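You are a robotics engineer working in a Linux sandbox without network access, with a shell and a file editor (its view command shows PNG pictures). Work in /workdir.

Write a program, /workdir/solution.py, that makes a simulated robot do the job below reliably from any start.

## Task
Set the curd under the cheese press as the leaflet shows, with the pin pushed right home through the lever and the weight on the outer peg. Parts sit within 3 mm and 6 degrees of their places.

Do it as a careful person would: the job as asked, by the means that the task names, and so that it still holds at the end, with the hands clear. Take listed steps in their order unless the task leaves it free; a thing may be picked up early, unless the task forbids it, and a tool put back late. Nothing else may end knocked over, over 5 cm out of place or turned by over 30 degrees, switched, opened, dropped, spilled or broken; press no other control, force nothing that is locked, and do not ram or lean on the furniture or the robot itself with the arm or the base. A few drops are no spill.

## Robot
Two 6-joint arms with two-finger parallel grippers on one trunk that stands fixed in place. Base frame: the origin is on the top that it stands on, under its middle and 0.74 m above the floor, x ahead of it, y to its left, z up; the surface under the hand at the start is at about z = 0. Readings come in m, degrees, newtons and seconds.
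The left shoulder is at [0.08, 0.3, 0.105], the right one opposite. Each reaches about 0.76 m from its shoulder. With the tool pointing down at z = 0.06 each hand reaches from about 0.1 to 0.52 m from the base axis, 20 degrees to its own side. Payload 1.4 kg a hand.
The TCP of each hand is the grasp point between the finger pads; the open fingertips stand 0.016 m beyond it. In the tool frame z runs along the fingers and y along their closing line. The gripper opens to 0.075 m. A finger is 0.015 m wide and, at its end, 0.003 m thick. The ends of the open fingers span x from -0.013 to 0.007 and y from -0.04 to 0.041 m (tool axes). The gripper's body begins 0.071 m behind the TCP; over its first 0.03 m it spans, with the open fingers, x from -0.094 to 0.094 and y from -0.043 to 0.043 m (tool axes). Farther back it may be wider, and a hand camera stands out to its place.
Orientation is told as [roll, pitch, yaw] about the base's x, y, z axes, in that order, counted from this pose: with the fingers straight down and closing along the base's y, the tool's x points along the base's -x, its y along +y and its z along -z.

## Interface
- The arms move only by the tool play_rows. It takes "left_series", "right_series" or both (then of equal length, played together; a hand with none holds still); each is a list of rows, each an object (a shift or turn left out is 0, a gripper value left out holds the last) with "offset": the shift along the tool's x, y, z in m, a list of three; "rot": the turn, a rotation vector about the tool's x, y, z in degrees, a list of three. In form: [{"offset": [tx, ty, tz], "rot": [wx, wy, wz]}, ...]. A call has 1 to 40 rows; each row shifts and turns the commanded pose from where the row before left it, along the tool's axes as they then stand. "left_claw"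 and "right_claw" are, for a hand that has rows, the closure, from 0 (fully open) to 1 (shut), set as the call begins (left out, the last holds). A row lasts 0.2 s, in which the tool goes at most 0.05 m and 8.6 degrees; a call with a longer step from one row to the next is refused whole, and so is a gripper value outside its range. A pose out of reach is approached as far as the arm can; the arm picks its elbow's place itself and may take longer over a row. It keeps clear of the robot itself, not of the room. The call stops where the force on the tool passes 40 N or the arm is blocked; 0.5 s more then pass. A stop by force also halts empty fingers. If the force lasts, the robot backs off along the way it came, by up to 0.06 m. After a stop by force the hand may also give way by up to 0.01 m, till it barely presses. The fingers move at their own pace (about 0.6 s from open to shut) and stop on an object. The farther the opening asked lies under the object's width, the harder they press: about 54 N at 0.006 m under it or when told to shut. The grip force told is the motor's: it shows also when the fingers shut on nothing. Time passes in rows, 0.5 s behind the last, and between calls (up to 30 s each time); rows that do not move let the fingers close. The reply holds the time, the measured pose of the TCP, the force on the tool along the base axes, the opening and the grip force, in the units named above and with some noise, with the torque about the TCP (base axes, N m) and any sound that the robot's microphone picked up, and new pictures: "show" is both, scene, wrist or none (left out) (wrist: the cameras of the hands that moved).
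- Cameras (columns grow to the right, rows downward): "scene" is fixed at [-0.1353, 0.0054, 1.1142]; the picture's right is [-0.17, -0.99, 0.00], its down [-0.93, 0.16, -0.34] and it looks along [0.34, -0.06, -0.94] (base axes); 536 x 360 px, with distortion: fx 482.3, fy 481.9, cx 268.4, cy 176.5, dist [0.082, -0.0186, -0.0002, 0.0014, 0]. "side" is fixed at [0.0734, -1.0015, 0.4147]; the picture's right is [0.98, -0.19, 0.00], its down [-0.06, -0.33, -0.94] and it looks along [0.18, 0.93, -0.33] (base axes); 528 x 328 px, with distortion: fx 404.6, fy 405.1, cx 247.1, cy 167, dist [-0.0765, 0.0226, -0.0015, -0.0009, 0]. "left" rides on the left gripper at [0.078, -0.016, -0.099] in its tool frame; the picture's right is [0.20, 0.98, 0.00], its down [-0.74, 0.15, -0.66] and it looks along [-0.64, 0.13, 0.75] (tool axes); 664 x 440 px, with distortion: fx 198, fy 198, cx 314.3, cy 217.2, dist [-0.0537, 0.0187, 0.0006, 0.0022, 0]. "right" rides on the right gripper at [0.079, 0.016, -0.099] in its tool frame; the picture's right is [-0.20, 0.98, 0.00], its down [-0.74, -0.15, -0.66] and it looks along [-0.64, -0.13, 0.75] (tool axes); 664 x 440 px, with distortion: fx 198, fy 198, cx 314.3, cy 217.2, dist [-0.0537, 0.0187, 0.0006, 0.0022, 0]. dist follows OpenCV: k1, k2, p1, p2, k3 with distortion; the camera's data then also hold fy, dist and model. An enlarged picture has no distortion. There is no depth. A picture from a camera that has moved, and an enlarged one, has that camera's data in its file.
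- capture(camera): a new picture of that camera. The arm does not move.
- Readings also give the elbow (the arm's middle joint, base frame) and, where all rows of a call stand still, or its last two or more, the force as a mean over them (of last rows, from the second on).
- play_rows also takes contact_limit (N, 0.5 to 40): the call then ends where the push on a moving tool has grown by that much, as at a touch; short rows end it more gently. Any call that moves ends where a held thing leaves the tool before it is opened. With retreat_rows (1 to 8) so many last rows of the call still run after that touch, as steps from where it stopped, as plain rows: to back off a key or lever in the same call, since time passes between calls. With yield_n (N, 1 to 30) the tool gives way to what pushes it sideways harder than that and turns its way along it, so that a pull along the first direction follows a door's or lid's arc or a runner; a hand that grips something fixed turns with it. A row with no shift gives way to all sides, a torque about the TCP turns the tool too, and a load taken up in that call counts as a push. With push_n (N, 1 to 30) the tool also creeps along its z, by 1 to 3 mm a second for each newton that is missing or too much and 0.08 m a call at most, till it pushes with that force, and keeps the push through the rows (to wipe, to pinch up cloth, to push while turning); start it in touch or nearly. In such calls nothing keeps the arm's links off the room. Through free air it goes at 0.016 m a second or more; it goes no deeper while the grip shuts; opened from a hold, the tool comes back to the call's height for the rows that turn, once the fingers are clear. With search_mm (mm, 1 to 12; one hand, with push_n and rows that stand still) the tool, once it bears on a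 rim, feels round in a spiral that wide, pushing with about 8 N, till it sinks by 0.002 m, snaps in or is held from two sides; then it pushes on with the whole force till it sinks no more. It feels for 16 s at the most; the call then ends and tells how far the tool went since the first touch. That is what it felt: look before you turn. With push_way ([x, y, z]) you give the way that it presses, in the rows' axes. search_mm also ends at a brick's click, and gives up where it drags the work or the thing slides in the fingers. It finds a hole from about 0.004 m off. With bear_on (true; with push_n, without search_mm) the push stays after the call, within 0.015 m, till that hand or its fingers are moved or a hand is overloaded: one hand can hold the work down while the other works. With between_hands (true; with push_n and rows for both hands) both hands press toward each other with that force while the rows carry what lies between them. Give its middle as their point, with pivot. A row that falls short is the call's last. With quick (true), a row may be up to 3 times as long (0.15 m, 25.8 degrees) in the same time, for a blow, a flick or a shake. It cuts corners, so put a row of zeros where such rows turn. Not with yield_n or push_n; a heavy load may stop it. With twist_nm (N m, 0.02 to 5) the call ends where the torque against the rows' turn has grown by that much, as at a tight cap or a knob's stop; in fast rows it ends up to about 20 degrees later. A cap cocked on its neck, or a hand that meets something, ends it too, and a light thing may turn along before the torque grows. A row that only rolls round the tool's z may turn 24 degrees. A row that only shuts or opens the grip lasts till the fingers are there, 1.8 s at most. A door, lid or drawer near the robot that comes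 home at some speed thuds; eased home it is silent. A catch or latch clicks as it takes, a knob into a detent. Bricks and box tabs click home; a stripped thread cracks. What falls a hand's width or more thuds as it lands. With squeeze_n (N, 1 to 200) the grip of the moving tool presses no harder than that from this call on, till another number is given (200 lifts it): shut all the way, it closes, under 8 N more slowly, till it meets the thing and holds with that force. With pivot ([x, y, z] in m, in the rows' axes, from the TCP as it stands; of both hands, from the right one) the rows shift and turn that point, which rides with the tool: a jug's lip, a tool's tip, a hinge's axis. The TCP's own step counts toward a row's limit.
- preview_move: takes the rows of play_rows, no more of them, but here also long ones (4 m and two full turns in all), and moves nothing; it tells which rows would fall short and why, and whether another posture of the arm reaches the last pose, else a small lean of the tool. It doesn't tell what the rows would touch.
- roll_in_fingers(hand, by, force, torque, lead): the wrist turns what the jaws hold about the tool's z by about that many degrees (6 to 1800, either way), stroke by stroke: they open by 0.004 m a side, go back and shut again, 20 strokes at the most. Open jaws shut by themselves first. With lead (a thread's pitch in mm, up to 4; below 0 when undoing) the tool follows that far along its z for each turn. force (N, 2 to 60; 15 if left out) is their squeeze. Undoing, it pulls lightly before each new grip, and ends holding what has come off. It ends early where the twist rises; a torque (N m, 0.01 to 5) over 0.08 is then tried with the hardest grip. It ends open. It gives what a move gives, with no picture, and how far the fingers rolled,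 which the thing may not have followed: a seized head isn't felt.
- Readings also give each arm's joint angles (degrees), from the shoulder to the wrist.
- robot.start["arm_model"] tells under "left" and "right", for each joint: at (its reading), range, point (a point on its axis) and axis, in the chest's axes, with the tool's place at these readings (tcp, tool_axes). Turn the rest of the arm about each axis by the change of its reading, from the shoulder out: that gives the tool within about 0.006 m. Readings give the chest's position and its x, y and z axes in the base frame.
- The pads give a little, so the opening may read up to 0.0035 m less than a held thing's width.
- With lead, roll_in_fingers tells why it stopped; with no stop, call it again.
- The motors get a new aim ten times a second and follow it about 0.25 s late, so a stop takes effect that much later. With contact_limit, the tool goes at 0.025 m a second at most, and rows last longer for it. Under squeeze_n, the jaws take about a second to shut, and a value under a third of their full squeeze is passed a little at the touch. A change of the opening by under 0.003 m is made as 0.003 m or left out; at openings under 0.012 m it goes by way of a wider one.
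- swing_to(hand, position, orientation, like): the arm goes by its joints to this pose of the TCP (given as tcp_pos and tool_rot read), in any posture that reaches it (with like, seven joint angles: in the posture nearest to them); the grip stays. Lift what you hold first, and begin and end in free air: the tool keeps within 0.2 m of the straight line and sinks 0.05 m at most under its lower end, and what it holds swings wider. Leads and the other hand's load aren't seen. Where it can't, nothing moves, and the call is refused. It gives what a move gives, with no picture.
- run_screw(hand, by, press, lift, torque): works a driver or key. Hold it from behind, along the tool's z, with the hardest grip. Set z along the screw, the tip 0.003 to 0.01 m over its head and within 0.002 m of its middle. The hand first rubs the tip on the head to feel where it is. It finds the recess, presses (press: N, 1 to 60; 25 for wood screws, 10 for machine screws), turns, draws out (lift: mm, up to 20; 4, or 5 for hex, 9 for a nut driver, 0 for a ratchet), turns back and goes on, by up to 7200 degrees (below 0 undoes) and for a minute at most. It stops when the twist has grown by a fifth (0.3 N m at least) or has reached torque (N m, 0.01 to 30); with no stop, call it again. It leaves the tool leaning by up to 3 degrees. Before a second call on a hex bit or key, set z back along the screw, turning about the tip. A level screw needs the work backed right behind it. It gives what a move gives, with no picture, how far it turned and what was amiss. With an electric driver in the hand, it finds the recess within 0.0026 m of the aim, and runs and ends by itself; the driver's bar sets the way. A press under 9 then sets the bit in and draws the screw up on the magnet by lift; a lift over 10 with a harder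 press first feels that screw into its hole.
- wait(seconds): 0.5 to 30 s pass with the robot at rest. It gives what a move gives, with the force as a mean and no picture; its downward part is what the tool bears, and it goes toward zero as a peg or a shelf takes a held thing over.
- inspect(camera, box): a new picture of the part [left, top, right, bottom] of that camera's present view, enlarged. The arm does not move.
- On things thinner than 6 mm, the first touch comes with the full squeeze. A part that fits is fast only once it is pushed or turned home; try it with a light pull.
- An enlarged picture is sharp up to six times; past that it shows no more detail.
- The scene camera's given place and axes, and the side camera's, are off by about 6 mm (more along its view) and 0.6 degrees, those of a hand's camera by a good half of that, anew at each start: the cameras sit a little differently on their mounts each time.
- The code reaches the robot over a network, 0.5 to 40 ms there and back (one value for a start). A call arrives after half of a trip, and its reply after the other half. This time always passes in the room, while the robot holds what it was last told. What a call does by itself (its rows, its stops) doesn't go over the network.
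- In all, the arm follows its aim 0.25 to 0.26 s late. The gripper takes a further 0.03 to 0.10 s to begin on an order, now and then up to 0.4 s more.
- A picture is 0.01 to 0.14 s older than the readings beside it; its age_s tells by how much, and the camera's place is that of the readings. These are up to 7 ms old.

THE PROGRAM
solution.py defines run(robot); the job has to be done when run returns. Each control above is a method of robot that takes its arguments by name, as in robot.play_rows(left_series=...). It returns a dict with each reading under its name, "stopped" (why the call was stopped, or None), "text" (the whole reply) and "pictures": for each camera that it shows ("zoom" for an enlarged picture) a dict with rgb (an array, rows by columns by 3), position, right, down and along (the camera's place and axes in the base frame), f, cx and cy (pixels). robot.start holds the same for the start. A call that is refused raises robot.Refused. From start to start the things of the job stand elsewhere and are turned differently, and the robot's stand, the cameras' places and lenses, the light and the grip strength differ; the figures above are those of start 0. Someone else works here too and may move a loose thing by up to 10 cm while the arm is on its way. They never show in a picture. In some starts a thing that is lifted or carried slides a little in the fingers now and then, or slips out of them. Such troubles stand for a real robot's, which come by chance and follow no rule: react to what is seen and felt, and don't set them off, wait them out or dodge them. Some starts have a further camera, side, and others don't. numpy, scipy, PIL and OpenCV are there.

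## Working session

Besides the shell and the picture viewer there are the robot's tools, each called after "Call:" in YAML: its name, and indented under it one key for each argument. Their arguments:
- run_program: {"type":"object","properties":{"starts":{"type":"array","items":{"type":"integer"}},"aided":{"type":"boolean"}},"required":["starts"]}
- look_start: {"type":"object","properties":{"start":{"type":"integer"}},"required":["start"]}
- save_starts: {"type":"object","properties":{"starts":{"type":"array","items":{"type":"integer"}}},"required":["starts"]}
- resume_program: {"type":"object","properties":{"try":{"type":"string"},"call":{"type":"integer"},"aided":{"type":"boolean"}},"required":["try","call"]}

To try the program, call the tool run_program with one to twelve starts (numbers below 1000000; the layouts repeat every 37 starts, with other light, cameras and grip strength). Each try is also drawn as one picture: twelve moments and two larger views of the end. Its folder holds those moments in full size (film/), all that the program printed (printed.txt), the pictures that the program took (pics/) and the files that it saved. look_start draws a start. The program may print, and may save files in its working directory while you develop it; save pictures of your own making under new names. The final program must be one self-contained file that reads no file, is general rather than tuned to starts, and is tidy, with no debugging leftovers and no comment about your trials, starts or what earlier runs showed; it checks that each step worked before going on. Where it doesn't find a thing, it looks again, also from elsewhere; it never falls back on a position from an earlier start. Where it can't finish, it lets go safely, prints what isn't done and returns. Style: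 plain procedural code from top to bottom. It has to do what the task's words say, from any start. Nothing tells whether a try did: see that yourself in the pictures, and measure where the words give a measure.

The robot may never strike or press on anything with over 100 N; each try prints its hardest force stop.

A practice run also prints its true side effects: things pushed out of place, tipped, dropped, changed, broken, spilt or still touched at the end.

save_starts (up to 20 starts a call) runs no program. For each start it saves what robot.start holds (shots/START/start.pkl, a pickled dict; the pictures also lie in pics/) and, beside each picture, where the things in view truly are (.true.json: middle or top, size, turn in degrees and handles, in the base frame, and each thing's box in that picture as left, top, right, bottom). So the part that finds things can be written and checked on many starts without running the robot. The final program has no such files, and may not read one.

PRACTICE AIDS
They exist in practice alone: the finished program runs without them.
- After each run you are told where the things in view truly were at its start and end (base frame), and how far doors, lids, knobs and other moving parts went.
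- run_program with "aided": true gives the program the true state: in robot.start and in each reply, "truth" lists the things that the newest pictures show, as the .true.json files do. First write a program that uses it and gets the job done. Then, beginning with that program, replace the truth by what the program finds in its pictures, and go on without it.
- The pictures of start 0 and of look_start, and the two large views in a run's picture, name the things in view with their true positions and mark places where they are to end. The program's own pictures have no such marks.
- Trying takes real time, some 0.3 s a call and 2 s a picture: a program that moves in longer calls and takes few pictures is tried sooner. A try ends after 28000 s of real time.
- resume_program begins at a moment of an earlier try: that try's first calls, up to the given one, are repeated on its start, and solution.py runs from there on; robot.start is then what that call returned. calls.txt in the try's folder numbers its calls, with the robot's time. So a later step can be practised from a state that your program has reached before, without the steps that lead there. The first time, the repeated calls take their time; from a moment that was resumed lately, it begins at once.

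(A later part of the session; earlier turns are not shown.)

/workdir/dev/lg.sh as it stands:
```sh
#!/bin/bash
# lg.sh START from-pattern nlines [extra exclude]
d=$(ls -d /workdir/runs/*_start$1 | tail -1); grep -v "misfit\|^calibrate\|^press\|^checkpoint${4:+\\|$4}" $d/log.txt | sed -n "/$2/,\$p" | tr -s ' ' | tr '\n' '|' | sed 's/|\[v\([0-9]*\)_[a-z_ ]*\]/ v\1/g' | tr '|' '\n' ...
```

```bash
cd /workdir; cat src/j_steps.py src/y_debug.py
```

```text
# ---------------------------------------------------------------- the steps

MOST_ATTEMPTS = 14


def approach(cell, arm, name, spot):
    """Bring the open hand close over a part, looking at it on the way. Gives the tool pose for taking it."""
    set_fingers(cell, arm, min(arm["gap"], opening(PARTS[name]["holds"][1][0])))
    if name == "lever":
        for posture in viewpoints(cell, arm, name, cell["things"][name]):
            travel(cell, arm, posture)
            if look_again(cell, arm, name):
                break
    for looks in range(8):
        there = looks > 0 and look_again(cell, arm, name)
        route, arm["width"] = plan_take(cell, arm, name, spot, looks)
        close = route[0] @ shift(-0.035 * Z)
        if there and miss(tool_pose(arm), close) < 10 * MM:
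            set_fingers(cell, arm, opening(arm["width"]))
            settle(cell, arm, close, 0.8 * MM)
            return route[0]
        if there and miss(tool_pose(arm), route[-1]) < 20 * MM:
            set_fingers(cell, arm, opening(arm["width"]))
            settle(cell, arm, close, 2 * MM)
        else:
            travel(cell, arm, posture_for(arm, route[-1]))
            set_fingers(cell, arm, opening(arm["width"]))
    raise Trouble(f"the {name} is never where it is expected")


def roll_upright(cell, arm):
    """Roll the held lever upright while the table bears it. Gives the tool's pose for that."""
    frame = tool_pose(arm) @ arm["grip"]
    for share in np.linspace(0, 1, 7) if on_side(frame) else []:
        glide(cell, arm, shift(1.5 * MM * Z) @ stood_up(frame, share) @ inverse(arm["grip"]), contact_limit=20)
        say("roll", np.round(gap_between(tool_pose(arm) @ arm["grip"], stood_up(frame, share)) * UNITS, 1), arm["force"])  #dbg
    return stood_up(frame) @ inverse(arm["grip"])


def take(cell, arm, name, spot):
    make_way(cell, arm)
    checkpoint(cell, name)  #dbg
    tool = approach(cell, arm, name, spot)
    if feel_to(cell, arm, tool, 14, 0.005) < 4 * MM:
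        set_fingers(cell, arm, 0, PARTS[name]["squeeze"])
    say("closed", name, arm["gap"], np.round(gap_between(tool_pose(arm), tool) * UNITS, 1))  #dbg
    if not holding(arm):
        set_fingers(cell, arm, opening(arm["width"]))
        withdraw(cell, arm)
        raise Trouble(f"the fingers did not close on the {name} as they should")
    # The pads draw the part into their plane; within that plane it stays where it lay.
    off_plan = twist(untwist(inverse(tool_pose(arm) @ PADS) @ tool @ PADS) * (1, 0, 1, 0, 1, 0))
    arm.update(held=name, grip=PADS @ off_plan @ inverse(tool @ PADS) @ cell["things"].pop(name), load=PARTS[name]["mass"])
    cell["doubted"], cell["empty"][name] = None, []
    if by_peg(name, arm["width"]):
        tool = roll_upright(cell, arm)
    expect_free(cell, glide(cell, arm, shift(0.04 * Z) @ tool, 0.008))
    check_grip(cell, arm)


def check_grip(cell, arm):
    if not measure_grip(cell, arm):
        raise Trouble(f"the {arm['held']} is not in the fingers as it should be")


def least_turn(name, frame, grip, tool):
    """The tool pose that gives a part this pose, but for its spin, with the least turn from the given one."""
    tools = frame @ turn(2, np.arange(0, 0.1 if name == "lever" else 360, 0.25) * DEG) @ grip
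    return tools[(tools[:, :3, :3] * tool[:3, :3]).sum((1, 2)).argmax()]


def has_shifted(arm, grip):
    return miss(inverse(arm["grip"]), inverse(grip)) > 12 * MM


def let_go(cell, arm):
    cell["things"][arm["held"]] = tool_pose(arm) @ arm["grip"]
    set_fingers(cell, arm, opening(arm["width"]))
    arm.update(held=None, load=0)
    withdraw(cell, arm)


def carry_to_spot(cell, arm, wanted):
    """Bring the held part over the wanted spot if that can be, else over the best other one.

    Gives that spot, and the angle by which the table will have to swing the part in the fingers.
    """
    name, frame, hanging = arm["held"], tool_pose(arm) @ arm["grip"], DOWN @ arm["grip"]
    options = [] if wanted is None else [(3, wanted)]
    for bonus, lies in ((0, steady_lies(name)), (-3, side_lies(name, hanging)), (-10, lying(name, hanging, spins=ANY_WAY))):
        options += [(bonus, spot) for spot in free_spots(cell, name, lies, frame[:3, 3])[:40]] if lies else []
    swings = span(30, 15) * DEG
    rated = [on_table_ratings(cell, arm, name, spot, *held_grips(arm, swings)) for _, spot in options]
    ratings, routes = [np.concatenate(column) for column in zip(*rated)]
    bonuses = np.concatenate([bonus - 2 * np.linalg.norm(spot[:3, 3] - frame[:3, 3]) - 12 * abs(swings) for bonus, spot in options])
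    best = best_agreed(cell, arm, ratings + bonuses[:, None], routes)
    if best is None:
        raise Trouble(f"there is no place to put the {name} down")
    travel(cell, arm, posture_for(arm, above_table(arm, arm["aim"], 0.035)))
    return options[best[0] // len(swings)][1], swings[best[0] % len(swings)]


def above_table(arm, tool, height):
    return shift((height - carry(tool @ arm["grip"], BODIES[arm["held"]]["skin"])[:, 2].min()) * Z) @ tool


def set_down(cell, arm, spot):
    for _ in range(3):
        grip = arm["grip"]
        spot, swing = carry_to_spot(cell, arm, spot)
        measure_grip(cell, arm)
        if not has_shifted(arm, grip):
            break
    tool = least_turn(arm["held"], spot, inverse(arm["grip"]) @ swung(swing), arm["aim"])
    settle(cell, arm, above_table(arm, tool, 0.012), 1.5 * MM)
    feel_to(cell, arm, shift(-0.5 * MM * Z) @ tool, 8)
    arm["grip"] = swung(-swing) @ arm["grip"]
    let_go(cell, arm)
    cell["relays"] += 1


def carry_to_seat(cell, arm, name):
    """Bring the held part before its seat, making sure on the way that it has not shifted in the fingers. Gives the way in."""
    for _ in range(4):
        ratings, routes = seat_ratings(cell, arm, name, *held_grips(arm))
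        grip, best = arm["grip"], best_agreed(cell, arm, ratings, routes)
        if best is None:
            break
        travel(cell, arm, posture_for(arm, routes[best][-2]))
        check_grip(cell, arm)
        if not has_shifted(arm, grip):
            hover = backed_out(name, seat_of(cell, name), PARTS[name]["entry"] + HOVER)[best[1]]
            expect_free(cell, glide(cell, arm, least_turn(name, hover, inverse(arm["grip"]), arm["aim"])))
            return best[1]
    raise Trouble(f"the {name} cannot be put in as it is held")


def slide_in(cell, arm, name, seat, way, aside):
    """Line the held part up with its seat and slide it in, watching it in the fingers. Tells if it got there; if not, it is drawn back."""
    entry, out, grip = PARTS[name]["entry"], way_out(name, seat), inverse(arm["grip"])
    sight = seat[:3, 3] + entry * out - (tool_pose(arm) @ camera_mount(arm))[:3, 3]
    seat = shift(aside * (seat[:3, 1] if name == "lever" else unit(sight - out * (sight @ out)))) @ seat
    # The lever comes down clear of the fork's back wall, and goes up to that wall at the bottom.
    clear = shift(4 * MM * seat[:3, 0] * (name == "lever")) @ seat
    stops = [(clear, entry - 11 * MM)] * (name in ("lever", "pin")) + [(seat, held_back(name, grip[None])[0])]

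    def tool_at(frame, stretch):
        return least_turn(name, backed_out(name, frame, stretch)[way], grip, arm["aim"])

    settle(cell, arm, tool_at(clear, entry + 4 * MM), 0.5 * MM)
    inside = False
    try:
        if name == "lever":  # should its nose bear on a cheek of the fork, a sweep to both sides lets it drop in
            for sweep in (0, 4, -4, 0):
                glide(cell, arm, tool_at(clear @ shift(sweep * MM * Y), entry - 5 * MM), 0.003)
        for frame, stretch in stops:
            if name == "lever" and frame is seat:
                feel_to(cell, arm, tool_at(clear, 3 * MM), 12)
                glide(cell, arm, tool_at(seat, 3 * MM), 0.002, contact_limit=12)
            feel_to(cell, arm, tool_at(frame, stretch), 20 if name == "pin" else 12)
            measure_grip(cell, arm)
            height, beside, tilt = seat_error(name, backed_out(name, seat, stretch)[way], tool_pose(arm) @ arm["grip"])
            say("inside", name, np.round([height * 1000, beside * 1000, tilt / DEG], 1))  #dbg
            inside = height < (9 * MM if name in ("curd", "pin") and frame is seat else 4.5 * MM) and beside < 8 * MM and tilt < 8 * DEG
            if not inside:
                break
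    finally:
        if not inside:
            glide(cell, arm, tool_at(clear, entry + HOVER), 0.008)
    return inside


def load_lever(cell, arm, seat):
    """With the weight on its peg, swing the lever into line with the press, and go down with it until it bears the weight."""
    for share in (-0.4, -0.3, 0, 0.5, 1):
        glide(cell, arm, least_turn("weight", seat @ twist(share * SAG), inverse(arm["grip"]), arm["aim"]), 0.002, contact_limit=12)
        say("load", np.round(untwist(inverse(seat) @ tool_pose(arm) @ arm["grip"]) * UNITS, 1), arm["force"])  #dbg


def centre_up(cell, arm, offset):
    """Use the play in the stack's joints to bring the held part over the middle of the press."""
    axis = (offset @ cell["things"]["press"])[:3, 3]
    if arm["held"] == "follower":  # it draws the curd along, which has more play
        axis = axis + 0.35 * (axis - middle_of("curd", offset @ cell["things"]["curd"]))
    for _ in range(3):
        aside = (axis - middle_of(arm["held"], tool_pose(arm) @ arm["grip"])) * (1, 1, 0)
        say("centre", np.round(aside * 1000, 1), arm["force"])  #dbg
        if np.linalg.norm(aside) < 0.7 * MM:
            break
        glide(cell, arm, shift(unit(aside) * min(np.linalg.norm(aside), 2 * MM)) @ tool_pose(arm), 0.001, contact_limit=8)
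    say("centred", np.round((axis - middle_of(arm["held"], tool_pose(arm) @ arm["grip"])) * 1000, 1)[:2], arm["force"])  #dbg


def put_in(cell, arm, name):
    """Carry the held part to its seat, line it up by sight, slide it in and let go."""
    way, grip = carry_to_seat(cell, arm, name), arm["grip"]
    for aside in (0, 0, 2.5, -2.5, 0, 5, -5):
        offset, doubt = press_offset(cell, arm)
        seat = sight_host(cell, arm, PARTS[name]["host"], offset, doubt) @ PARTS[name]["seat"]
        check_grip(cell, arm)
        if has_shifted(arm, grip):
            way, grip = carry_to_seat(cell, arm, name), arm["grip"]
        elif slide_in(cell, arm, name, seat, way, aside * MM):
            if name == "weight":
                load_lever(cell, arm, offset @ seat_of(cell, name))
            elif name not in ("lever", "pin"):
                centre_up(cell, arm, offset)
            return let_go(cell, arm)
    cell["upset"] = True
    raise Trouble(f"the {name} does not go in")


def push_pin(cell, arm, force):
    """Push the pin's head up to the post with the shut fingertips."""
    seat = seat_of(cell, "pin")
    out, tools = way_out("pin", seat), seat @ SPINS["pin"] @ PUSHES[:, None]
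    back = seat_error("pin", seat, cell["things"]["pin"])[0] + 0.02
    routes = np.stack([shift(out * step) @ tools for step in (-0.005, back / 2, back)], 2)
    ratings = rate_routes(cell, arm, "pin", routes, tools[..., 2, 2] < 0.3, np.zeros(len(tools))) - 3 * miss(tools, tool_pose(arm))
    set_fingers(cell, arm, 0)
    best = best_agreed(cell, arm, ratings, routes)
    if best is None:
        raise Trouble("the pin's head is out of reach")
    travel(cell, arm, posture_for(arm, routes[best][-1]))
    tool = press_offset(cell, arm)[0] @ tools[best]
    settle(cell, arm, shift(out * (back - 0.008)) @ tool, MM)
    glide(cell, arm, shift(-0.018 * out) @ tool, 0.002, contact_limit=force)
    say("push", np.round(gap_between(tool_pose(arm), tool) * UNITS, 1), arm["force"])  #dbg
    glide(cell, arm, shift(out * 0.03) @ tool, 0.008)
    cell["things"]["pin"] = seat


def is_seated(cell, arm, name):
    """Look whether a part sits in its place."""
    sight_placed(cell, arm, name)
    if name not in cell["things"]:
        return False
    height, beside, tilt = seat_error(name, seat_of(cell, name), cell["things"][name])
    say("seated", name, np.round([height * 1000, beside * 1000, tilt / DEG], 1))  #dbg
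    highest = height + tilt * (0 if name in ("curd", "pin") else min(BODIES[name]["size"], 0.05))
    return height > -8 * MM and highest < (1.4 if name == "pin" else 3.5) * MM and beside < 4 * MM and tilt < 8 * DEG


def review(cell, arm):
    """Look at the topmost fitted part, from a second side if need be; while it is amiss, take it off the list."""
    while cell["fitted"]:
        name = cell["fitted"][-1]
        seat = seat_of(cell, name)
        for posture in viewpoints(cell, arm, name, seat):
            travel(cell, arm, posture)
            if is_seated(cell, arm, name):
                if name == "lever":  # the fork and the rod hold it more closely than one view can tell
                    cell["things"][name] = seat
                return
        cell["doubted"] = cell["fitted"].pop()
        cell["lost at"] = seat[:3, 3] * (1, 1, 0)


def pin_in_hole(cell):
    height, beside, tilt = seat_error("pin", seat_of(cell, "pin"), cell["things"]["pin"])
    return height < 0.04 and beside < 6 * MM and tilt < 12 * DEG


def clear_for_lever(cell):
    """Move the pin or the weight aside if the fitted lever would be in the way of taking it. Tells if one was moved."""
    later = dict(cell, things=dict(cell["things"], lever=seat_of(cell, "lever")),
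                 walls=cell["walls"] + placed(BODIES["lever"]["solids"], cell["things"]["lever"]))
    for name in ("pin", "weight"):
        if name in cell["things"] and cell["relays"] < 3:
            arm, spot = choose_move(cell, name, later)
            if spot is not None:
                take(cell, arm, name, spot)
                set_down(cell, arm, spot)
                return True
    return False


def next_part(cell):
    return next((name for name in PARTS if name not in cell["fitted"]), None)


def next_step(cell):
    """Bring the next part to its seat, or a part to where it can be better taken from."""
    name = next_part(cell)
    say("=====", name)  #dbg
    if name not in cell["things"]:
        survey(cell)
    if name not in cell["things"]:
        look_around(cell, name)
    if name == "lever" and clear_for_lever(cell):
        return
    if name == "pin" and pin_in_hole(cell):
        arm = min(ready_arms(cell), key=parked)
        push_pin(cell, arm, 35)
    else:
        arm, spot = choose_move(cell, name, cell)
        if arm is None:
            cell["lost at"] = cell["things"].pop(name)[:3, 3] * (1, 1, 0)
            look_around(cell, name)
            raise Trouble(f"the {name} cannot be taken as it lies")
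        take(cell, arm, name, spot)
        if spot is not None:
            return set_down(cell, arm, spot)
        put_in(cell, arm, name)
        if name == "pin":
            push_pin(cell, arm, 20)
    cell["fitted"].append(name)
    cell["upset"] = True
    review(cell, arm)
    cell["upset"] = False
    if name not in cell["fitted"]:
        raise Trouble(f"the {name} does not sit right")
    cell["relays"] = 0


def recover(cell):
    """After a trouble: empty the hands, and check the press if it may have been disturbed or a lost part may be in its seat."""
    for arm in cell["arms"].values():
        name = arm["held"]
        if name:
            set_fingers(cell, arm, 0, PARTS[name]["squeeze"])
        if name and holding(arm):
            set_down(cell, arm, None)
        elif name:
            arm.update(held=None, load=0)
            cell.update({"upset": True, "lost at": tool_pose(arm)[:3, 3] * (1, 1, 0)})
            if name == next_part(cell) and miss(tool_pose(arm) @ arm["grip"] @ SPINS[name], seat_of(cell, name)).min() < 0.15:
                cell["doubted"] = name
    if cell["doubted"] and cell["doubted"] == next_part(cell) and cell["doubted"] not in cell["things"]:
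        cell["fitted"].append(cell["doubted"])
        cell["upset"] = True
    if cell["upset"] and ready_arms(cell):
        arm = min(ready_arms(cell), key=parked)
        make_way(cell, arm)
        review(cell, arm)
    cell["upset"] = False


def set_up(robot):
    arms = {hand: dict(hand=hand, errors=USUAL_ERRORS, calibrated=False, sightings=[], tones=[], held=None, load=0, aim=None, shunned=[])
            for hand in HANDS}
    cell = {"robot": robot, "arms": arms, "scene": camera_pose(robot.start["pictures"]["scene"]), "dice": np.random.default_rng(0),
            "things": {}, "walls": [], "fitted": [], "empty": {}, "lost at": 0.3 * X, "doubted": None, "relays": 0, "upset": False}
    note_readings(cell, robot.start)
    for arm in arms.values():
        play_joints(cell, arm, [lift_toward_ready(arm["q"], 1), READY])
    return cell


def get_bearings(cell):
    """Find the things and calibrate the arms, as far as that is not yet done."""
    if "press" not in cell["things"]:
        survey(cell)
    for arm in reversed(cell["arms"].values()):
        if not arm["sightings"]:
            make_way(cell, arm)
            calibrate(cell, arm)


def note_trouble(cell, trouble):
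    """Tell of a trouble, and make the poses that led to it less attractive."""
    say("TROUBLE", trouble, "" if isinstance(trouble, Trouble) else __import__("traceback").format_exc())  #dbg
    print("Trouble:", trouble)
    for arm in cell["arms"].values():
        if arm["aim"] is not None:
            arm["shunned"].append((arm["aim"], 25 * MM, 0.7))
        arm["aim"] = None


def finish(cell):
    """Let go of whatever is still held, as low as it goes, and take the hands clear."""
    for arm in cell["arms"].values():
        try:
            if arm["held"]:
                feel_to(cell, arm, shift(-tool_pose(arm)[2, 3] * Z) @ tool_pose(arm), 14)
                let_go(cell, arm)
            park(cell, arm)
        except (Trouble, ValueError, cell["robot"].Refused) as trouble:
            note_trouble(cell, trouble)


def run(robot):
    cell = set_up(robot) if not RESUME else resume(robot)
    cell["robot"] = Counted(robot) if not RESUME else cell["robot"]  #dbg
    attempts = [0] * (len(PARTS) + 1)
    while attempts[len(cell["fitted"])] < MOST_ATTEMPTS + 3:
        attempts[len(cell["fitted"])] += 1
        try:
            recover(cell)
            if next_part(cell) is None or max(attempts) > MOST_ATTEMPTS:
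                break
            get_bearings(cell)
            next_step(cell)
        except (Trouble, ValueError, robot.Refused) as trouble:
            note_trouble(cell, trouble)
    finish(cell)
    say("END", cell["fitted"])  #dbg
    missing = [name for name in PARTS if name not in cell["fitted"]]
    print("Not done: " + ", ".join(missing) if missing else "The curd is under the press.")


import pickle, time  #dbg
UNITS = np.array([1e3] * 3 + [1 / DEG] * 3)  #dbg
SNAPS = [0]; TRUE = {}  #dbg
np.set_printoptions(suppress=True, linewidth=200)  #dbg
def say(*a):  #dbg
    with open("log.txt", "a") as f: print(*a, file=f)  #dbg
def snap(tag, view, things, **more):  #dbg
    SNAPS[0] += 1  #dbg
    pickle.dump(dict({k: view[k] for k in ("rgb", "f", "centre", "at", "hiders")}, ref=view["log"].mean((0, 1)), tone=view["tone"].mean((0, 1)), things=dict(things), **more), open(f"v{SNAPS[0]:03d}_{tag}.pkl", "wb"))  #dbg
    say(f"[v{SNAPS[0]:03d}_{tag}]")  #dbg
import glob  #dbg
class Counted:  #dbg
    def __init__(s, r, n=0): s.r = r; s.n = n; s.start = r.start; s.Refused = r.Refused  #dbg
    def __getattr__(s, k):  #dbg
        def f(**a):  #dbg
            out = getattr(s.r, k)(**a); s.n += 1  #dbg
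            if k == "preview_move": return out  #dbg
            for t in out.get("truth") or []:  #dbg
                if isinstance(t, dict) and TRUE.get(t["name"]) != t["centre"]: TRUE[t["name"]] = t["centre"]; say("TRUE", t["name"], np.round(np.array(t["centre"]) * 1000).astype(int).tolist(), t.get("tilt"))  #dbg
            t = [l for l in out["text"].split("\n") if not l.startswith(("left_", "right_", "chest", "t:", "left joints", "right joints")) and "cx and cy" not in l]  #dbg
            if t and "changed by as much" not in t[0]: say("TEXT", s.n + 2, k, t)  #dbg
            return out  #dbg
        return f  #dbg
def checkpoint(cell, tag):  #dbg
    n = cell["robot"].n + 2  #dbg
    pickle.dump(dict({k: v for k, v in cell.items() if k != "robot"}, start=cell["robot"].start, n=n - 2), open(f"cp{n:03d}_{tag}.pkl", "wb")); say("checkpoint", n, tag)  #dbg
def resume(robot):  #dbg
    cell = min((pickle.load(open(f, "rb")) for p in RESUME.split() for f in glob.glob("/workdir/runs/" + p)), key=lambda c: sum(miss(c["arms"][h]["read"], read_tool(robot.start, h)) for h in HANDS if h + "_tcp_pos" in robot.start))  #dbg
    cell["robot"] = Counted(robot, cell.pop("n")); cell["robot"].start = cell.pop("start"); note_readings(cell, robot.start)  #dbg
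    cell.setdefault("doubted", None); return cell  #dbg
```

```bash
cd /workdir/dev; echo ---149; ./lg.sh 149 "===== curd" 50; echo ---164; ./lg.sh 164 "===== curd" 70 "settle\|feel"
```

```text
---149
===== curd
choose curd [4.67 3.62] 6.17 left None
plan left 4.67 20 [ 19. -9. 129. 64. -2. 18.] vetoes 0
look curd 0.83 [-3.3 -1.7 2.1 -1.8 -0. -0.4] [205.6 366.5 31.2] v040
plan left 4.36 20 [ 17. -10. 130. 64. -3. 23.] vetoes 0
settle [ 1.43 0.3 -0.58 0.33 -0.43 -0.28] 1
look curd 0.83 [ 0.9 -0.3 -0.2 -0.3 -0.7 -0.1] [206.2 366.3 31. ] v041
plan left 4.57 20 [ 17. -11. 131. 64. -3. 24.] vetoes 0
settle [-0.3 -0.04 -0.14 -0.07 0.41 0.3 ] 3
feel [-0.8 -0.2 -0.6 0.3 0.2 0.2] [1.6 0.3 2.3]
TRUE cheese curd [209, 367, 29] 15
closed curd 0.0449 [-0.3 -0.3 -0.2 0.3 -0. 0.2]
TRUE cheese curd [209, 367, 67] 15 v042 v043
grip curd 0.64 0.71 [ 3. 0.1 -0.7 -0.1 -3.5 0.1] 0.0449
plan left 2.18 0 [-68. 14. 97. 64. -23. 96.] vetoes 0
TRUE cheese curd [299, 14, 149] 3 v044
TRUE cheese curd [299, 14, 148] 3 v045
grip curd 0.35 0.33 [ 0.1 0. -0.1 -0.2 0.3 -0.1] 0.0449
TROUBLE the curd is not in the fingers as it should be 
plan left 2.37 17 [-93. -19. 144. 48. -23. 101.] vetoes 0
TRUE cheese curd [166, 100, 55] 3 v046 v047
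grip curd 0.57 0.55 [-0. 0. -0.1 -0. 0.1 -0. ] 0.0449
TRUE cheese curd [165, 96, 32] 4
settle [-0.86 0.52 -0.03 0.33 0.1 0.41] 1
TRUE cheese curd [166, 96, 24] 0
feel [-2.4 1.1 -3.2 0.5 1.1 0.1] [-0.1 -1.2 4.5]
feel [-2.2 1.2 -1.6 0.3 1.2 -0.2] [1.4 1.3 5.2]
===== curd
choose curd [5.23 5.73] 8.23 right None
TEXT 177 play_rows ["right hand out of reach, approached as far as the arm can: row 8 (row 8: the arm can't take that pose from this posture; short by
TRUE ripening cheese [650, -365, 34] 0
TRUE ripening cheese [650, -440, 34] 0
plan right 5.73 16 [76. 21. 96. 41. 0. 2.] vetoes 0
look curd 0.95 [-2.3 0.7 0.1 0.4 1.2 0. ] [164.4 95.5 25.3] v048
plan right 5.71 16 [76. 21. 96. 41. -1. 3.] vetoes 0
settle [-1.28 0.2 -0.68 0.39 0.12 0.08] 1
look curd 0.97 [-0.3 0.1 -0.2 0.3 0.3 -0. ] [164.3 95.5 25. ] v049
plan right 5.75 16 [76. 21. 96. 41. -1. 3.] vetoes 0
settle [ 0.83 0.59 0.33 0.24 -0.03 -0.29] 4
feel [-0.2 1.2 -2.1 0.3 -0.2 -0.2] [-0.3 -1.2 2. ]
feel [ 0.7 -0.1 0.8 -0.1 -0. 0.2] [0.2 1.7 1.7]
TRUE cheese curd [165, 96, 24] 0
closed curd 0.0436 [-0.2 -0.7 0.9 -0.4 0.1 0.4]
TRUE cheese curd [164, 94, 60] 1 v050
grip curd 0.94 0.94 [-0.7 0.5 0.6 -0.1 0.3 0.1] 0.0436
plan right 2.7 0 [54. 15. 89. 53. 2. 10.] vetoes 0
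TRUE cheese curd [300, 17, 154] 1 v051
grip curd 0.94 0.94 [-0. 0. 0. -0.1 -0.1 0.1] 0.0436
TRUE cheese curd [299, 11, 128] 0 v052
host mould 0.88 [ 0.1 0.5 -0.1 -0.1 0.1 0. ] v053 v054
---164
===== curd
choose curd [5.28 5.55] 7.05 left None
plan left 5.28 15 [-84. -24. 143. 32. -6. -5.] vetoes 0
TRUE cheese curd [140, 126, 24] 0
look curd 0.03 [ 7.3 8.2 7.1 0. -7.3 0. ] [97.2 74.5 30.7] v039
search near curd 0.95 v040
plan left 4.49 15 [-54. -30. 144. 46. 21. 50.] vetoes 0
look curd 0.75 [ 0.7 1. 0.1 -0.1 0.2 0. ] [139.5 126.5 24. ] v041
plan left 5.11 15 [-54. -30. 144. 46. 21. 50.] vetoes 0
look curd 0.69 [-0.1 -0.1 -0.3 -0.1 0.2 -0. ] [139.5 126.5 23.7] v042
plan left 5.17 15 [-54. -30. 144. 46. 21. 50.] vetoes 0
closed curd 0.0443 [ 0. -0.2 0.2 -0.4 0.2 0.4]
TRUE cheese curd [140, 125, 62] 0 v043 v044
grip curd 0.68 0.7 [-1. -0.1 1.1 0. 0.1 -0.1] 0.0443
plan left 2.42 0 [-52. 2. 105. 53. -25. -45.] vetoes 0
TRUE cheese curd [296, 63, 154] 1 v045
grip curd 0.92 0.92 [-0.1 0.1 0.2 -0. 0.1 -0.1] 0.0443
TRUE cheese curd [298, 65, 129] 0 v046
host mould 0.88 [ 0.2 0.1 -0.1 -0.1 0. 0. ] v047 v048
grip curd 0.93 0.93 [-0. -0. -0.1 -0. -0.1 -0.1] 0.0443
TRUE cheese curd [301, 65, 122] 1
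TRUE cheese curd [300, 66, 122] 1
TRUE cheese curd [301, 64, 124] 1
TRUE cheese curd [299, 64, 123] 0
TRUE cheese curd [298, 66, 88] 0 v049
grip curd 0.94 0.94 [-0.2 0. 0.2 -0.1 -0. 0. ] 0.0443
inside curd [-0.9 1.9 0.4]
centre [ 1.8 -0.7 -0. ] [0.1 0.5 0.8]
TRUE cheese curd [299, 66, 87] 0
centre [ 0.2 -0.9 -0. ] [-2.7 3.3 -2.5]
TRUE cheese curd [300, 65, 87] 0
centre [ 0.2 0.4 -0. ] [-2.4 4.8 -2.9]
centred [0.2 0.4] [-2.4 4.8 -2.9]
TRUE cheese mould [299, 67, 59] 0
TRUE cheese curd [299, 69, 48] 0 v050
placed curd True 0.6 [-1.9 2. -0. 0.3 -0.3 -0. ] v051
seated curd [-0. 2.7 0.4]
===== follower
choose follower [5.64 5.91] 7.41 left None
plan left 5.64 8 [-73. 8. 118. 24. -1. 5.] vetoes 0
look follower 0.96 [-2.8 -0.3 1.6 -0. 0.2 -0. ] [167.2 -55.4 19.6] v052
plan left 5.54 8 [-73. 8. 118. 24. -1. 4.] vetoes 0
look follower 0.97 [ 1. 0.7 -0.4 0.1 0.2 0. ] [168.2 -54.8 19.2] v053
plan left 5.56 8 [-73. 8. 118. 24. -1. 5.] vetoes 0
closed follower 0.023 [-0.2 -0.3 1.5 -0.2 0. -0.2]
TRUE wooden follower [169, -58, 60] 0 v054
grip follower 0.98 0.98 [-0.5 -0.4 0. 0.2 -0. -0.1] 0.023
plan left 2.6 0 [-53. 7. 101. 60. -30. -62.] vetoes 0
TRUE wooden follower [297, 67, 146] 0 v055
grip follower 0.98 0.98 [ 0.1 0. -0.1 -0. -0. 0. ] 0.023
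TRUE wooden follower [300, 66, 124] 0 v056
host mould 0.37 [-0.4 0.4 -0.1 -0. -0.1 -0. ] v057 v058
grip follower 0.98 0.98 [ 0. 0. -0. 0. 0. -0.] 0.023
TRUE wooden follower [300, 65, 116] 0
TRUE wooden follower [301, 65, 113] 0
TRUE wooden follower [301, 66, 115] 1
TRUE wooden follower [301, 65, 115] 1
TRUE wooden follower [301, 64, 117] 1
TRUE cheese mould [300, 67, 59] 0
TRUE cheese curd [299, 68, 48] 0
TRUE wooden follower [299, 66, 90] 0 v059
grip follower 0.95 0.95 [-0.1 0. 0.1 0.1 0.1 -0.1] 0.023
inside follower [0.1 0.7 0.2]
centre [ 0.6 -1. -0. ] [ 1.6 -2.8 2.7]
TRUE cheese mould [299, 66, 59] 0
TRUE wooden follower [300, 65, 89] 0
centre [ 0.5 -0.6 -0. ] [-2.2 3.8 0. ]
TRUE cheese mould [300, 66, 59] 0
TRUE wooden follower [300, 65, 90] 0
centre [ 0.4 -0.5 -0. ] [-1.2 2.8 -0.9]
```

```bash
cd /workdir/dev; echo ---170; ./lg.sh 170 "===== lever" 90 "settle"; echo ---173; ./lg.sh 173 "===== rod" 50 "settle"
```

```text
---170
===== lever
choose pin [-inf -inf] 4.85 left [446. 375. 10. -62. 74. 62.]
plan left 5.52 63 [-32. 19. 106. 53. 3. -9.] vetoes 0
look pin 0.73 [-0.2 -1.1 -1.5 0.4 0.9 -2.9] [292.2 141.3 8.6] v069
plan left 5.27 63 [-33. 20. 105. 54. 3. -7.] vetoes 0
TRUE ripening cheese [659, -160, 34] 0
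TRUE ripening cheese [663, -85, 34] 0
TRUE ripening cheese [659, -160, 34] 0
look pin 0.75 [-0.1 0.2 -0.2 0.1 0.2 -0.1] [292.1 141.5 8.5] v070
plan left 5.32 63 [-33. 20. 105. 54. 3. -7.] vetoes 0
TRUE ripening cheese [663, -85, 34] 0
TRUE ripening slats [659, -160, 7] 0
TRUE ripening cheese [659, -160, 34] 0
feel [ 0.6 0.4 0.6 0.4 -0. 0. ] [ 0.2 -0.5 1.5]
TRUE pivot pin [292, 139, 10] 90
TRUE ripening cheese [663, -85, 34] 0
TRUE ripening cheese [659, -160, 34] 0
closed pin 0.0187 [ 0.2 0.8 0.8 0.2 -0. 0.2]
TRUE pivot pin [292, 139, 49] 90
TRUE ripening cheese [663, -85, 34] 0
TRUE ripening cheese [659, -160, 34] 0
TRUE ripening cheese [663, -85, 34] 0
TRUE ripening cheese [659, -160, 34] 0 v071
TRUE ripening cheese [663, -85, 34] 0
TRUE ripening cheese [659, -160, 34] 0 v072
grip pin 0.75 0.71 [-0.3 0.1 -0.7 -0. -0.3 0.5] 0.0187
plan left 5.12 2 [ 4. 25. 98. 55. 3. 102.] vetoes 0
TRUE pivot pin [448, 385, 49] 90 v073
grip pin 0.88 0.88 [-0. 0. -0.1 0. -0.4 -0.1] 0.0187
TRUE pivot pin [449, 385, 23] 89
TRUE pivot pin [449, 385, 11] 90
feel [-0. 0.2 -0.6 0.1 0.2 0.1] [0. 0.3 1.4]
TRUE pivot pin [451, 385, 10] 77
===== lever
choose pin [4.84 -inf] 7.34 left None
choose weight [5.75 4.58] 8.25 left None
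choose lever [-inf -inf] 1.96 left [137. 41. 11. 0. 0. -80.]
TRUE ripening cheese [663, -85, 34] 0
TRUE ripening cheese [659, -160, 34] 0
TRUE ripening cheese [655, -235, 34] 0
TRUE ripening cheese [663, -85, 34] 0
TRUE ripening cheese [659, -160, 34] 0
TRUE ripening cheese [655, -235, 34] 0
look lever 0.64 [ 6.7 5.4 -16.3 -2.1 -0.8 -1.8] [555.8 6.3 18.4] v074
plan left 1.19 48 [-24. 53. 53. 50. 26. 42.] vetoes 0
TRUE ripening cheese [663, -85, 34] 0
TRUE ripening cheese [659, -160, 34] 0
TRUE ripening cheese [655, -235, 34] 0
TRUE ripening cheese [663, -85, 34] 0
TRUE ripening cheese [659, -160, 34] 0
TRUE ripening cheese [655, -235, 34] 0
look lever 0.71 [-1.4 -2. 1.1 0.5 -0.1 0.9] [556. 4.7 18.7] v075
plan left 1.26 48 [-25. 53. 53. 50. 25. 41.] vetoes 0
TRUE ripening cheese [663, -85, 34] 0
TRUE ripening cheese [659, -160, 34] 0
TRUE ripening cheese [655, -235, 34] 0
TRUE ripening cheese [663, -85, 34] 0
TRUE ripening cheese [659, -160, 34] 0
TRUE ripening cheese [655, -235, 34] 0
TRUE ripening cheese [663, -85, 34] 0
TRUE ripening cheese [659, -160, 34] 0
TRUE ripening cheese [655, -235, 34] 0
look lever 0.65 [-1. -1.8 0.4 -0.1 0.3 0. ] [555.1 2.9 19.1] v076
plan left 1.25 48 [-25. 53. 52. 51. 25. 41.] vetoes 0
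TRUE ripening cheese [663, -85, 34] 0
TRUE ripening cheese [659, -160, 34] 0
TRUE ripening cheese [655, -235, 34] 0
TRUE ripening cheese [663, -85, 34] 0
TRUE ripening cheese [659, -160, 34] 0
TRUE ripening cheese [655, -235, 34] 0
TRUE ripening cheese [663, -85, 34] 0
TRUE ripening cheese [659, -160, 34] 0
TRUE ripening cheese [655, -235, 34] 0
TRUE ripening cheese [663, -85, 34] 0
TRUE ripening cheese [659, -160, 34] 0
TRUE ripening cheese [655, -235, 34] 0
TRUE ripening cheese [663, -85, 34] 0
TRUE ripening cheese [659, -160, 34] 0
TRUE ripening cheese [655, -235, 34] 0
TRUE ripening cheese [663, -85, 34] 0
TRUE ripening cheese [659, -160, 34] 0
TRUE ripening cheese [655, -235, 34] 0
feel [ 1.5 -0.2 0.2 0.1 0. 0.4] [-9.7 5.4 2.9]
TRUE press lever [552, 1, 21] 0
TRUE ripening cheese [663, -85, 34] 0
TRUE ripening cheese [659, -160, 34] 0
TRUE ripening cheese [655, -235, 34] 0
closed lever 0.0136 [ 1.2 0.1 -0. 0.2 0.1 0.1]
TRUE press lever [553, 0, 57] 0
TRUE ripening cheese [663, -85, 34] 0
---173
===== rod
choose rod [5.15 5.87] 7.37 right None
plan right 5.87 15 [ 19. -11. 135. 26. 4. 3.] vetoes 0
TRUE ripening cheese [650, -365, 34] 0
TRUE ripening cheese [650, -440, 34] 0
TRUE ripening cheese [650, -365, 34] 0
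TRUE ripening cheese [650, -440, 34] 0
look rod 0.81 [-0.2 1.7 -0.7 -0.1 -0.1 -0. ] [ 338.8 -208.4 21.8] v059
plan right 5.81 15 [ 20. -11. 135. 26. 4. 3.] vetoes 0
TRUE ripening cheese [650, -365, 34] 0
TRUE ripening cheese [650, -440, 34] 0
TRUE ripening cheese [650, -365, 34] 0
TRUE ripening cheese [650, -440, 34] 0
look rod 0.8 [ 0.1 -0.5 -0.2 -0. -0.1 0. ] [ 338.8 -208.9 21.7] v060
plan right 5.84 15 [ 20. -11. 135. 26. 4. 3.] vetoes 0
TRUE ripening cheese [650, -365, 34] 0
TRUE ripening cheese [650, -440, 34] 0
TRUE ripening cheese [650, -365, 34] 0
TRUE ripening cheese [650, -440, 34] 0
TRUE ripening cheese [650, -365, 34] 0
TRUE ripening cheese [650, -440, 34] 0
TRUE push rod [358, -241, 23] 102
TRUE ripening cheese [650, -365, 34] 0
TRUE ripening cheese [650, -440, 34] 0
TRUE push rod [375, -268, 10] 83
TRUE ripening cheese [650, -365, 34] 0
TRUE ripening cheese [650, -440, 34] 0
TRUE ripening cheese [650, -365, 34] 0
TRUE ripening cheese [650, -440, 34] 0
feel [-1.1 0.9 -1.5 0.1 0.3 0.2] [-2.6 -0.2 0.1]
TRUE ripening cheese [650, -365, 34] 0
TRUE ripening cheese [650, -440, 34] 0
feel [-0.8 0.4 0.4 -0.1 -0.1 -0.1] [-0.2 -0.1 0.3]
TRUE ripening cheese [650, -365, 34] 0
TRUE ripening cheese [650, -440, 34] 0
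closed rod 0.0 [-0.5 -0.3 0.4 0. -0.1 -0.2]
TRUE ripening cheese [650, -365, 34] 0
TRUE ripening cheese [650, -440, 34] 0
TRUE ripening cheese [650, -365, 34] 0
TRUE ripening cheese [650, -440, 34] 0
TROUBLE the fingers did not close on the rod as they should 
===== rod
choose rod [5.16 5.8 ] 7.3 right None
plan right 5.8 15 [ 14. -9. 133. 30. -14. -29.] vetoes 0
TRUE ripening cheese [650, -365, 34] 0
TRUE ripening cheese [650, -440, 34] 0
TRUE ripening cheese [650, -515, 34] 0
TRUE ripening cheese [650, -365, 34] 0
TRUE ripening cheese [650, -440, 34] 0
TRUE ripening cheese [650, -515, 34] 0
```

```bash
cd /workdir/dev; ./lg.sh 173 "===== rod" 70 "ripening"; echo ---170; ./lg.sh 170 "===== lever" 170 "ripening\|settle" | tail -125; cat /workdir/runs/051_start173/printed.txt
```

```text
===== rod
choose rod [5.15 5.87] 7.37 right None
plan right 5.87 15 [ 19. -11. 135. 26. 4. 3.] vetoes 0
look rod 0.81 [-0.2 1.7 -0.7 -0.1 -0.1 -0. ] [ 338.8 -208.4 21.8] v059
plan right 5.81 15 [ 20. -11. 135. 26. 4. 3.] vetoes 0
settle [-0.76 1.14 0.33 -0.15 0.24 0.27] 1
look rod 0.8 [ 0.1 -0.5 -0.2 -0. -0.1 0. ] [ 338.8 -208.9 21.7] v060
plan right 5.84 15 [ 20. -11. 135. 26. 4. 3.] vetoes 0
TRUE push rod [358, -241, 23] 102
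TRUE push rod [375, -268, 10] 83
settle [ 0.47 -0.09 0.49 0.23 -0.16 -0.08] 4
feel [-1.1 0.9 -1.5 0.1 0.3 0.2] [-2.6 -0.2 0.1]
feel [-0.8 0.4 0.4 -0.1 -0.1 -0.1] [-0.2 -0.1 0.3]
closed rod 0.0 [-0.5 -0.3 0.4 0. -0.1 -0.2]
TROUBLE the fingers did not close on the rod as they should 
===== rod
choose rod [5.16 5.8 ] 7.3 right None
plan right 5.8 15 [ 14. -9. 133. 30. -14. -29.] vetoes 0
look rod 0.19 [-8.1 5.3 14.4 -0.2 0.4 0. ] [ 330.9 -203.5 36.1] v061
 leaning rod 0.34 0.42
search near rod 0.42 v062
TROUBLE the rod is not where it was 
===== rod
TEXT 255 play_rows ["right hand out of reach, approached as far as the arm can: row 7 (row 7: the arm can't take that pose from this posture; short by
survey {'leaflet': 0.81, 'cheeses': 0.68, 'dish': 0.96, 'curd': 0.95, 'lever': 0.7, 'follower': 0.85, 'pin': 0.62, 'slate': 0.91, 'weight': 0.9, 'moul
choose rod [-inf 5.4] 6.9 right None
plan right 5.4 47 [ 25. 9. 122. 47. 14. -99.] vetoes 0
look rod 0.62 [-1.7 0.6 0.1 -0.1 0.1 -0.7] [ 373.8 -267.5 9.9] v064
plan right 5.35 47 [ 25. 9. 122. 47. 15. -98.] vetoes 0
settle [-0.63 0.03 -0.83 -0.02 -0.19 -0.22] 1
look rod 0.64 [ 0.2 -1.8 0.7 -0.4 -0.2 -0.3] [ 374. -269.1 10.4] v065
plan right 5.3 47 [ 25. 9. 122. 47. 15. -98.] vetoes 0
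settle [-0.39 -0.25 0.21 -0.04 -0.21 -0.26] 1
feel [ 0.9 0.9 -1. -0.2 0.3 0.4] [0.7 1.9 2.2]
TRUE push rod [373, -270, 10] 83
closed rod 0.0226 [ 0.6 1. -0.1 0.1 0.1 0.3]
TRUE push rod [375, -269, 47] 83 v066
grip rod 0.84 0.84 [ 0.6 1. -0. 0.1 0.2 -0.4] 0.0226
plan right 2.71 0 [ 49. -17. 142. -16. -10. -4.] vetoes 0
TRUE push rod [300, 14, 163] 1 v067
grip rod 0.89 0.89 [ 0. 0.1 -0.1 0.1 -0.2 -0.2] 0.0226
TRUE push rod [300, 17, 146] 0 v068
host follower 0.89 [ 0.1 -0.1 -0.4 0.1 0. -0. ] v069
TRUE push rod [300, 17, 145] 0 v070
grip rod 0.87 0.87 [ 0. 0. -0.1 0. -0.2 -0. ] 0.0226
TRUE push rod [299, 16, 135] 0
TRUE push rod [299, 16, 133] 0
TRUE push rod [300, 15, 133] 0
settle [ 0.02 -0.06 0.71 -0.03 -0.14 -0. ] 4
TRUE push rod [300, 15, 118] 0
feel [-0. 0.1 -2. -0. 0.5 -0.2] [0.3 1.6 1.6] v071
grip rod 0.93 0.93 [-0.3 -0.1 0.4 -0. 0.1 0. ] 0.0226
inside rod [2.2 0.7 0.4]
centre [-0.6 -0.5 -0. ] [0.3 1.6 1.6]
centre [-0.6 -0.5 -0. ] [-0.6 0. 2.8]
TRUE push rod [300, 14, 118] 0
centre [ 0.3 -0.2 -0. ] [2.5 2.7 0.6]
centred [ 0.3 -0.2] [2.5 2.7 0.6]
TRUE push rod [300, 15, 116] 0 v072
placed rod True 0.91 [ 0.9 0.6 -0.8 0.1 0.1 0. ] v073
seated rod [-0.8 1. 0.2]
===== lever
choose pin [-inf 4.14] 5.64 right None
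choose weight [-inf 5.87] 7.37 right None
choose lever [-inf 1.14] 2.64 right None
look lever 0.75 [-0.6 0.9 -1.3 -2.1 -2.3 -0.3] [ 497.9 -365.7 14.2] v074
plan right 0.92 259 [ -2. 20. 108. 27. 5. -66.] vetoes 0
look lever 0.84 [-1.9 0.4 1.2 0.2 -0.6 0.5] [ 496.8 -365.8 14.5] v075
plan right 0.86 259 [ -3. 20. 109. 26. 4. -67.] vetoes 0
settle [ 0.3 0.31 1.27 0.02 -0.23 -0.11] 2
---170
choose pin [4.84 -inf] 8.34 left None
choose weight [5.75 4.52] 9.25 left None
choose lever [2.12 -inf] 5.62 left None
look lever 0.77 [ 2.4 1. -2.5 -1. 0.5 -0. ] [158. -64.1 20.3] v079
plan left 2.01 85 [-76. 31. 88. 57. 3. 2.] vetoes 0
look lever 0.71 [-2.8 -0.8 1.8 0.9 1.1 -0.1] [155.3 -65.1 20.1] v080
plan left 1.86 85 [-76. 32. 87. 59. 4. 2.] vetoes 0
look lever 0.74 [-0.2 -0.7 -0.6 -0. 0. 0.1] [155.2 -65.8 19.5] v081
plan left 1.78 85 [-76. 32. 87. 59. 4. 2.] vetoes 0
feel [ 1. -1. -0.7 -0.3 -0.1 0.3] [-0.6 4.1 1.4]
TRUE press lever [154, -66, 21] 1
closed lever 0.0136 [ 1.4 -1.1 -0.4 -0.4 -0. 0.4]
TRUE press lever [155, -72, 57] 1 v082
grip lever 0.84 0.84 [ 0. -0.3 -0.5 -0.1 0.9 0.3] 0.0136
plan left -0.77 0 [ -6. -7. 103. 82. 3. 82.] vetoes 0
TRUE press lever [302, 289, 172] 18 v083
grip lever 0.76 0.76 [ 0.1 -0.1 -0.4 -0.2 0.2 -0.1] 0.0136
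TRUE press lever [300, 292, 168] 20 v084 v085 v086
grip lever 0.74 0.76 [-0. 0. -0. -0.1 0.1 0.1] 0.0136
TRUE press lever [301, 288, 166] 16
TRUE press lever [300, 287, 165] 16
TRUE press lever [300, 286, 166] 15
TRUE press lever [300, 287, 166] 15
TRUE press lever [301, 286, 166] 15
TRUE press lever [300, 290, 165] 12
TRUE press lever [301, 290, 165] 11
TRUE press lever [299, 288, 164] 11
TRUE press lever [300, 289, 165] 11
TRUE press lever [300, 290, 164] 8
feel [-0.4 -0. -0.4 -0.4 0. -0.4] [ 1.9 -1.6 -0.4] v087
grip lever 0.81 0.81 [ 0. -0. -0.4 0.1 0.4 0. ] 0.0136
inside lever [2.7 3.8 0.8]
TRUE press lever [299, 292, 161] 1
feel [ 0.2 0.5 -0.3 0.1 -0. 0.4] [ 3. -1.1 1.3]
TRUE press lever [299, 297, 160] 1
TRUE press lever [300, 298, 160] 1
feel [-0. -0.4 -0.6 -0.5 0. -0.3] [ 1.1 -2.6 -1.8] v088 v089
grip lever 0.73 0.79 [-0.6 0.1 0.2 0.1 0.3 -0.1] 0.0136
inside lever [2.7 0.6 1.2]
TRUE push rod [300, 316, 116] 0
TRUE press lever [300, 297, 158] 0 v090
placed rod True 0.93 [-1.1 -1.3 -0.3 0.5 0.6 -0. ] v091
seated rod [-0.3 1.7 0.7]
TROUBLE the lever does not sit right 
===== lever
choose pin [4.84 -inf] 8.34 left None
choose weight [5.75 4.58] 9.25 left None
choose lever [-inf -inf] 1.84 left [ 155. 165. 11. -0. -0. -160.]
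look lever 0.71 [ 3. -0.9 -3.8 -1.4 0.2 -1.1] [300.1 298.8 158.2] v092
plan left 4.16 607 [-14. -24. 111. 62. -4. -14.] vetoes 0
look lever 0.69 [-0.9 1.4 -0.1 0. -0.5 0.3] [299.8 300.2 158. ] v093
plan left 4.14 607 [-14. -25. 112. 61. -4. -14.] vetoes 0
look lever 0.68 [ 0.3 -0.5 -0.2 0. -0.2 -0.2] [299.7 299.7 157.8] v094
plan left 4.15 607 [-14. -25. 112. 61. -4. -14.] vetoes 0
feel [ 1.2 -0.3 -1.6 -0.4 0.1 -0.2] [ 0.2 -1.5 1.4]
closed lever 0.0068 [ 1. -0.6 -1.5 -0.2 0.2 -0.2]
TRUE press lever [300, 295, 196] 1 v095 v096
grip lever 0.69 0.71 [-0.3 -0.2 0.6 -0.2 -0.4 -0.2] 0.0068
plan left 5.15 2 [-121. -30. 145. 44. -20. -49.] vetoes 0
TRUE press lever [50, 134, 53] 2 v097 v098
grip lever 0.72 0.73 [-0.2 -0. 0.3 -0.2 -0.6 -0.2] 0.0068
TRUE press lever [53, 129, 32] 2
TRUE press lever [53, 128, 21] 1
feel [ 0.2 1.3 -3.1 0.1 0.2 0.2] [2.4 2.7 0.8]
feel [ 0.1 1.4 -3.2 0.5 0.1 0.2] [2.1 2.9 1.1]
===== lever
choose lever [2.03 -inf] 6.53 left None
look lever 0.78 [-1.9 -0.3 -4.7 -1.4 1.4 -0.6] [ 52. 127.9 20.8] v099
plan left 1.95 101 [-65. -22. 149. 51. 15. -87.] vetoes 0
look lever 0.82 [ 1.9 1.8 0.1 -0.4 -0.6 1.2] [ 54.6 127.6 20.2] v100
plan left 1.67 101 [-65. -23. 150. 51. 15. -87.] vetoes 0
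look lever 0.83 [-0.8 -0.6 0.3 0.6 -0.1 -0.4] [ 53.5 127.6 20. ] v101
plan left 1.71 101 [-66. -23. 149. 51. 14. -88.] vetoes 0
feel [-0.3 -1.5 -0.6 0.2 0. 0.4] [ 1.4 -0.7 2.1]
TRUE press lever [53, 129, 21] 0
closed lever 0.0136 [-1.1 -1.4 -0.2 0.1 0. 0.3]
TRUE press lever [52, 126, 59] 0 v102
grip lever 0.92 0.92 [-1.2 0. 0.5 -0.6 0. -0. ] 0.0136
plan left -0.73 0 [ 20. -4. 103. 83. 12. -71.] vetoes 0
TRUE press lever [299, 289, 174] 21 v103
grip lever 0.77 0.77 [ 0. -0.1 -0.2 -0.4 -0.3 0.2] 0.0136
TRUE press lever [299, 289, 168] 21 v104 v105 v106
grip lever 0.68 0.74 [-0. -0.3 -0.2 0. -0.1 0.2] 0.0136
TRUE press lever [300, 288, 165] 17
TRUE press lever [301, 288, 166] 17
TRUE press lever [301, 287, 166] 17
TRUE press lever [301, 287, 165] 17
TRUE press lever [299, 287, 166] 13
TRUE press lever [301, 288, 163] 12
TRUE press lever [299, 289, 163] 13
TRUE press lever [300, 289, 165] 13
TRUE press lever [301, 290, 164] 10
feel [-0.2 -0.5 -0.8 -0.3 0.2 -0.3] [-0.4 -0.7 0.4] v107 v108
grip lever 0.7 0.65 [-0. -0.1 0. 0.1 -0.1 0.1] 0.0136
inside lever [2.1 3.2 0.6]
TRUE press lever [301, 293, 160] 2
feel [-0.3 -1. 0.5 0. -0.1 -0.2] [-0.4 0.1 0.9]
TRUE press lever [300, 295, 160] 2
TRUE press lever [300, 298, 160] 1
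feel [ 0.1 -0.8 -0.1 -0.4 0. -0.1] [ 0.3 -2.1 0.1] v109 v110
grip lever 0.71 0.75 [ 0.1 -0.2 -1.4 -0.1 -1.7 0.2] 0.0136
inside lever [5.3 1.3 2.2]
TRUE press lever [300, 283, 168] 19 v111 v112 v113
grip lever 0.7 0.69 [ 0. 0.2 0.7 -0. 1.4 -0.1] 0.0136
TRUE press lever [299, 288, 165] 17
TRUE press lever [299, 287, 165] 17
TRUE press lever [301, 288, 165] 12
TRUE press lever [301, 288, 163] 12
TRUE press lever [300, 288, 163] 12
TRUE press lever [300, 289, 164] 12
TRUE press lever [301, 289, 164] 10
feel [-0.7 -0.1 -1.2 -0.4 0.1 -0.2] [-0.5 -1.1 0. ] v114 v115
grip lever 0.69 0.68 [-0.1 -0. 0.4 0.1 -0. 0. ] 0.0136
inside lever [2.1 3.6 0.5]
TRUE press lever [301, 293, 160] 1
feel [-0.2 -0.2 0.3 0.1 -0.1 -0.2] [ 1.2 -0.8 1.6]
TRUE press lever [300, 296, 160] 1
TRUE press lever [300, 298, 159] 0
feel [-0.2 -0.9 0.2 -0.2 -0. -0. ] [4.3 1.1 1.6] v116 v117
grip lever 0.71 0.76 [ 0. -0.2 -1.4 -0.1 -1.6 0.2] 0.0136
inside lever [4.1 1.4 1.9]
TRUE press lever [300, 297, 158] 0 v118
placed lever True 0.64 [-0.3 -0.4 -1.8 -0.5 -0.7 -0.2] v119
seated lever [-1.8 0.5 0.9]
===== pin
Trouble: the fingers did not close on the rod as they should
Trouble: the rod is not where it was
The curd is under the press.
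```

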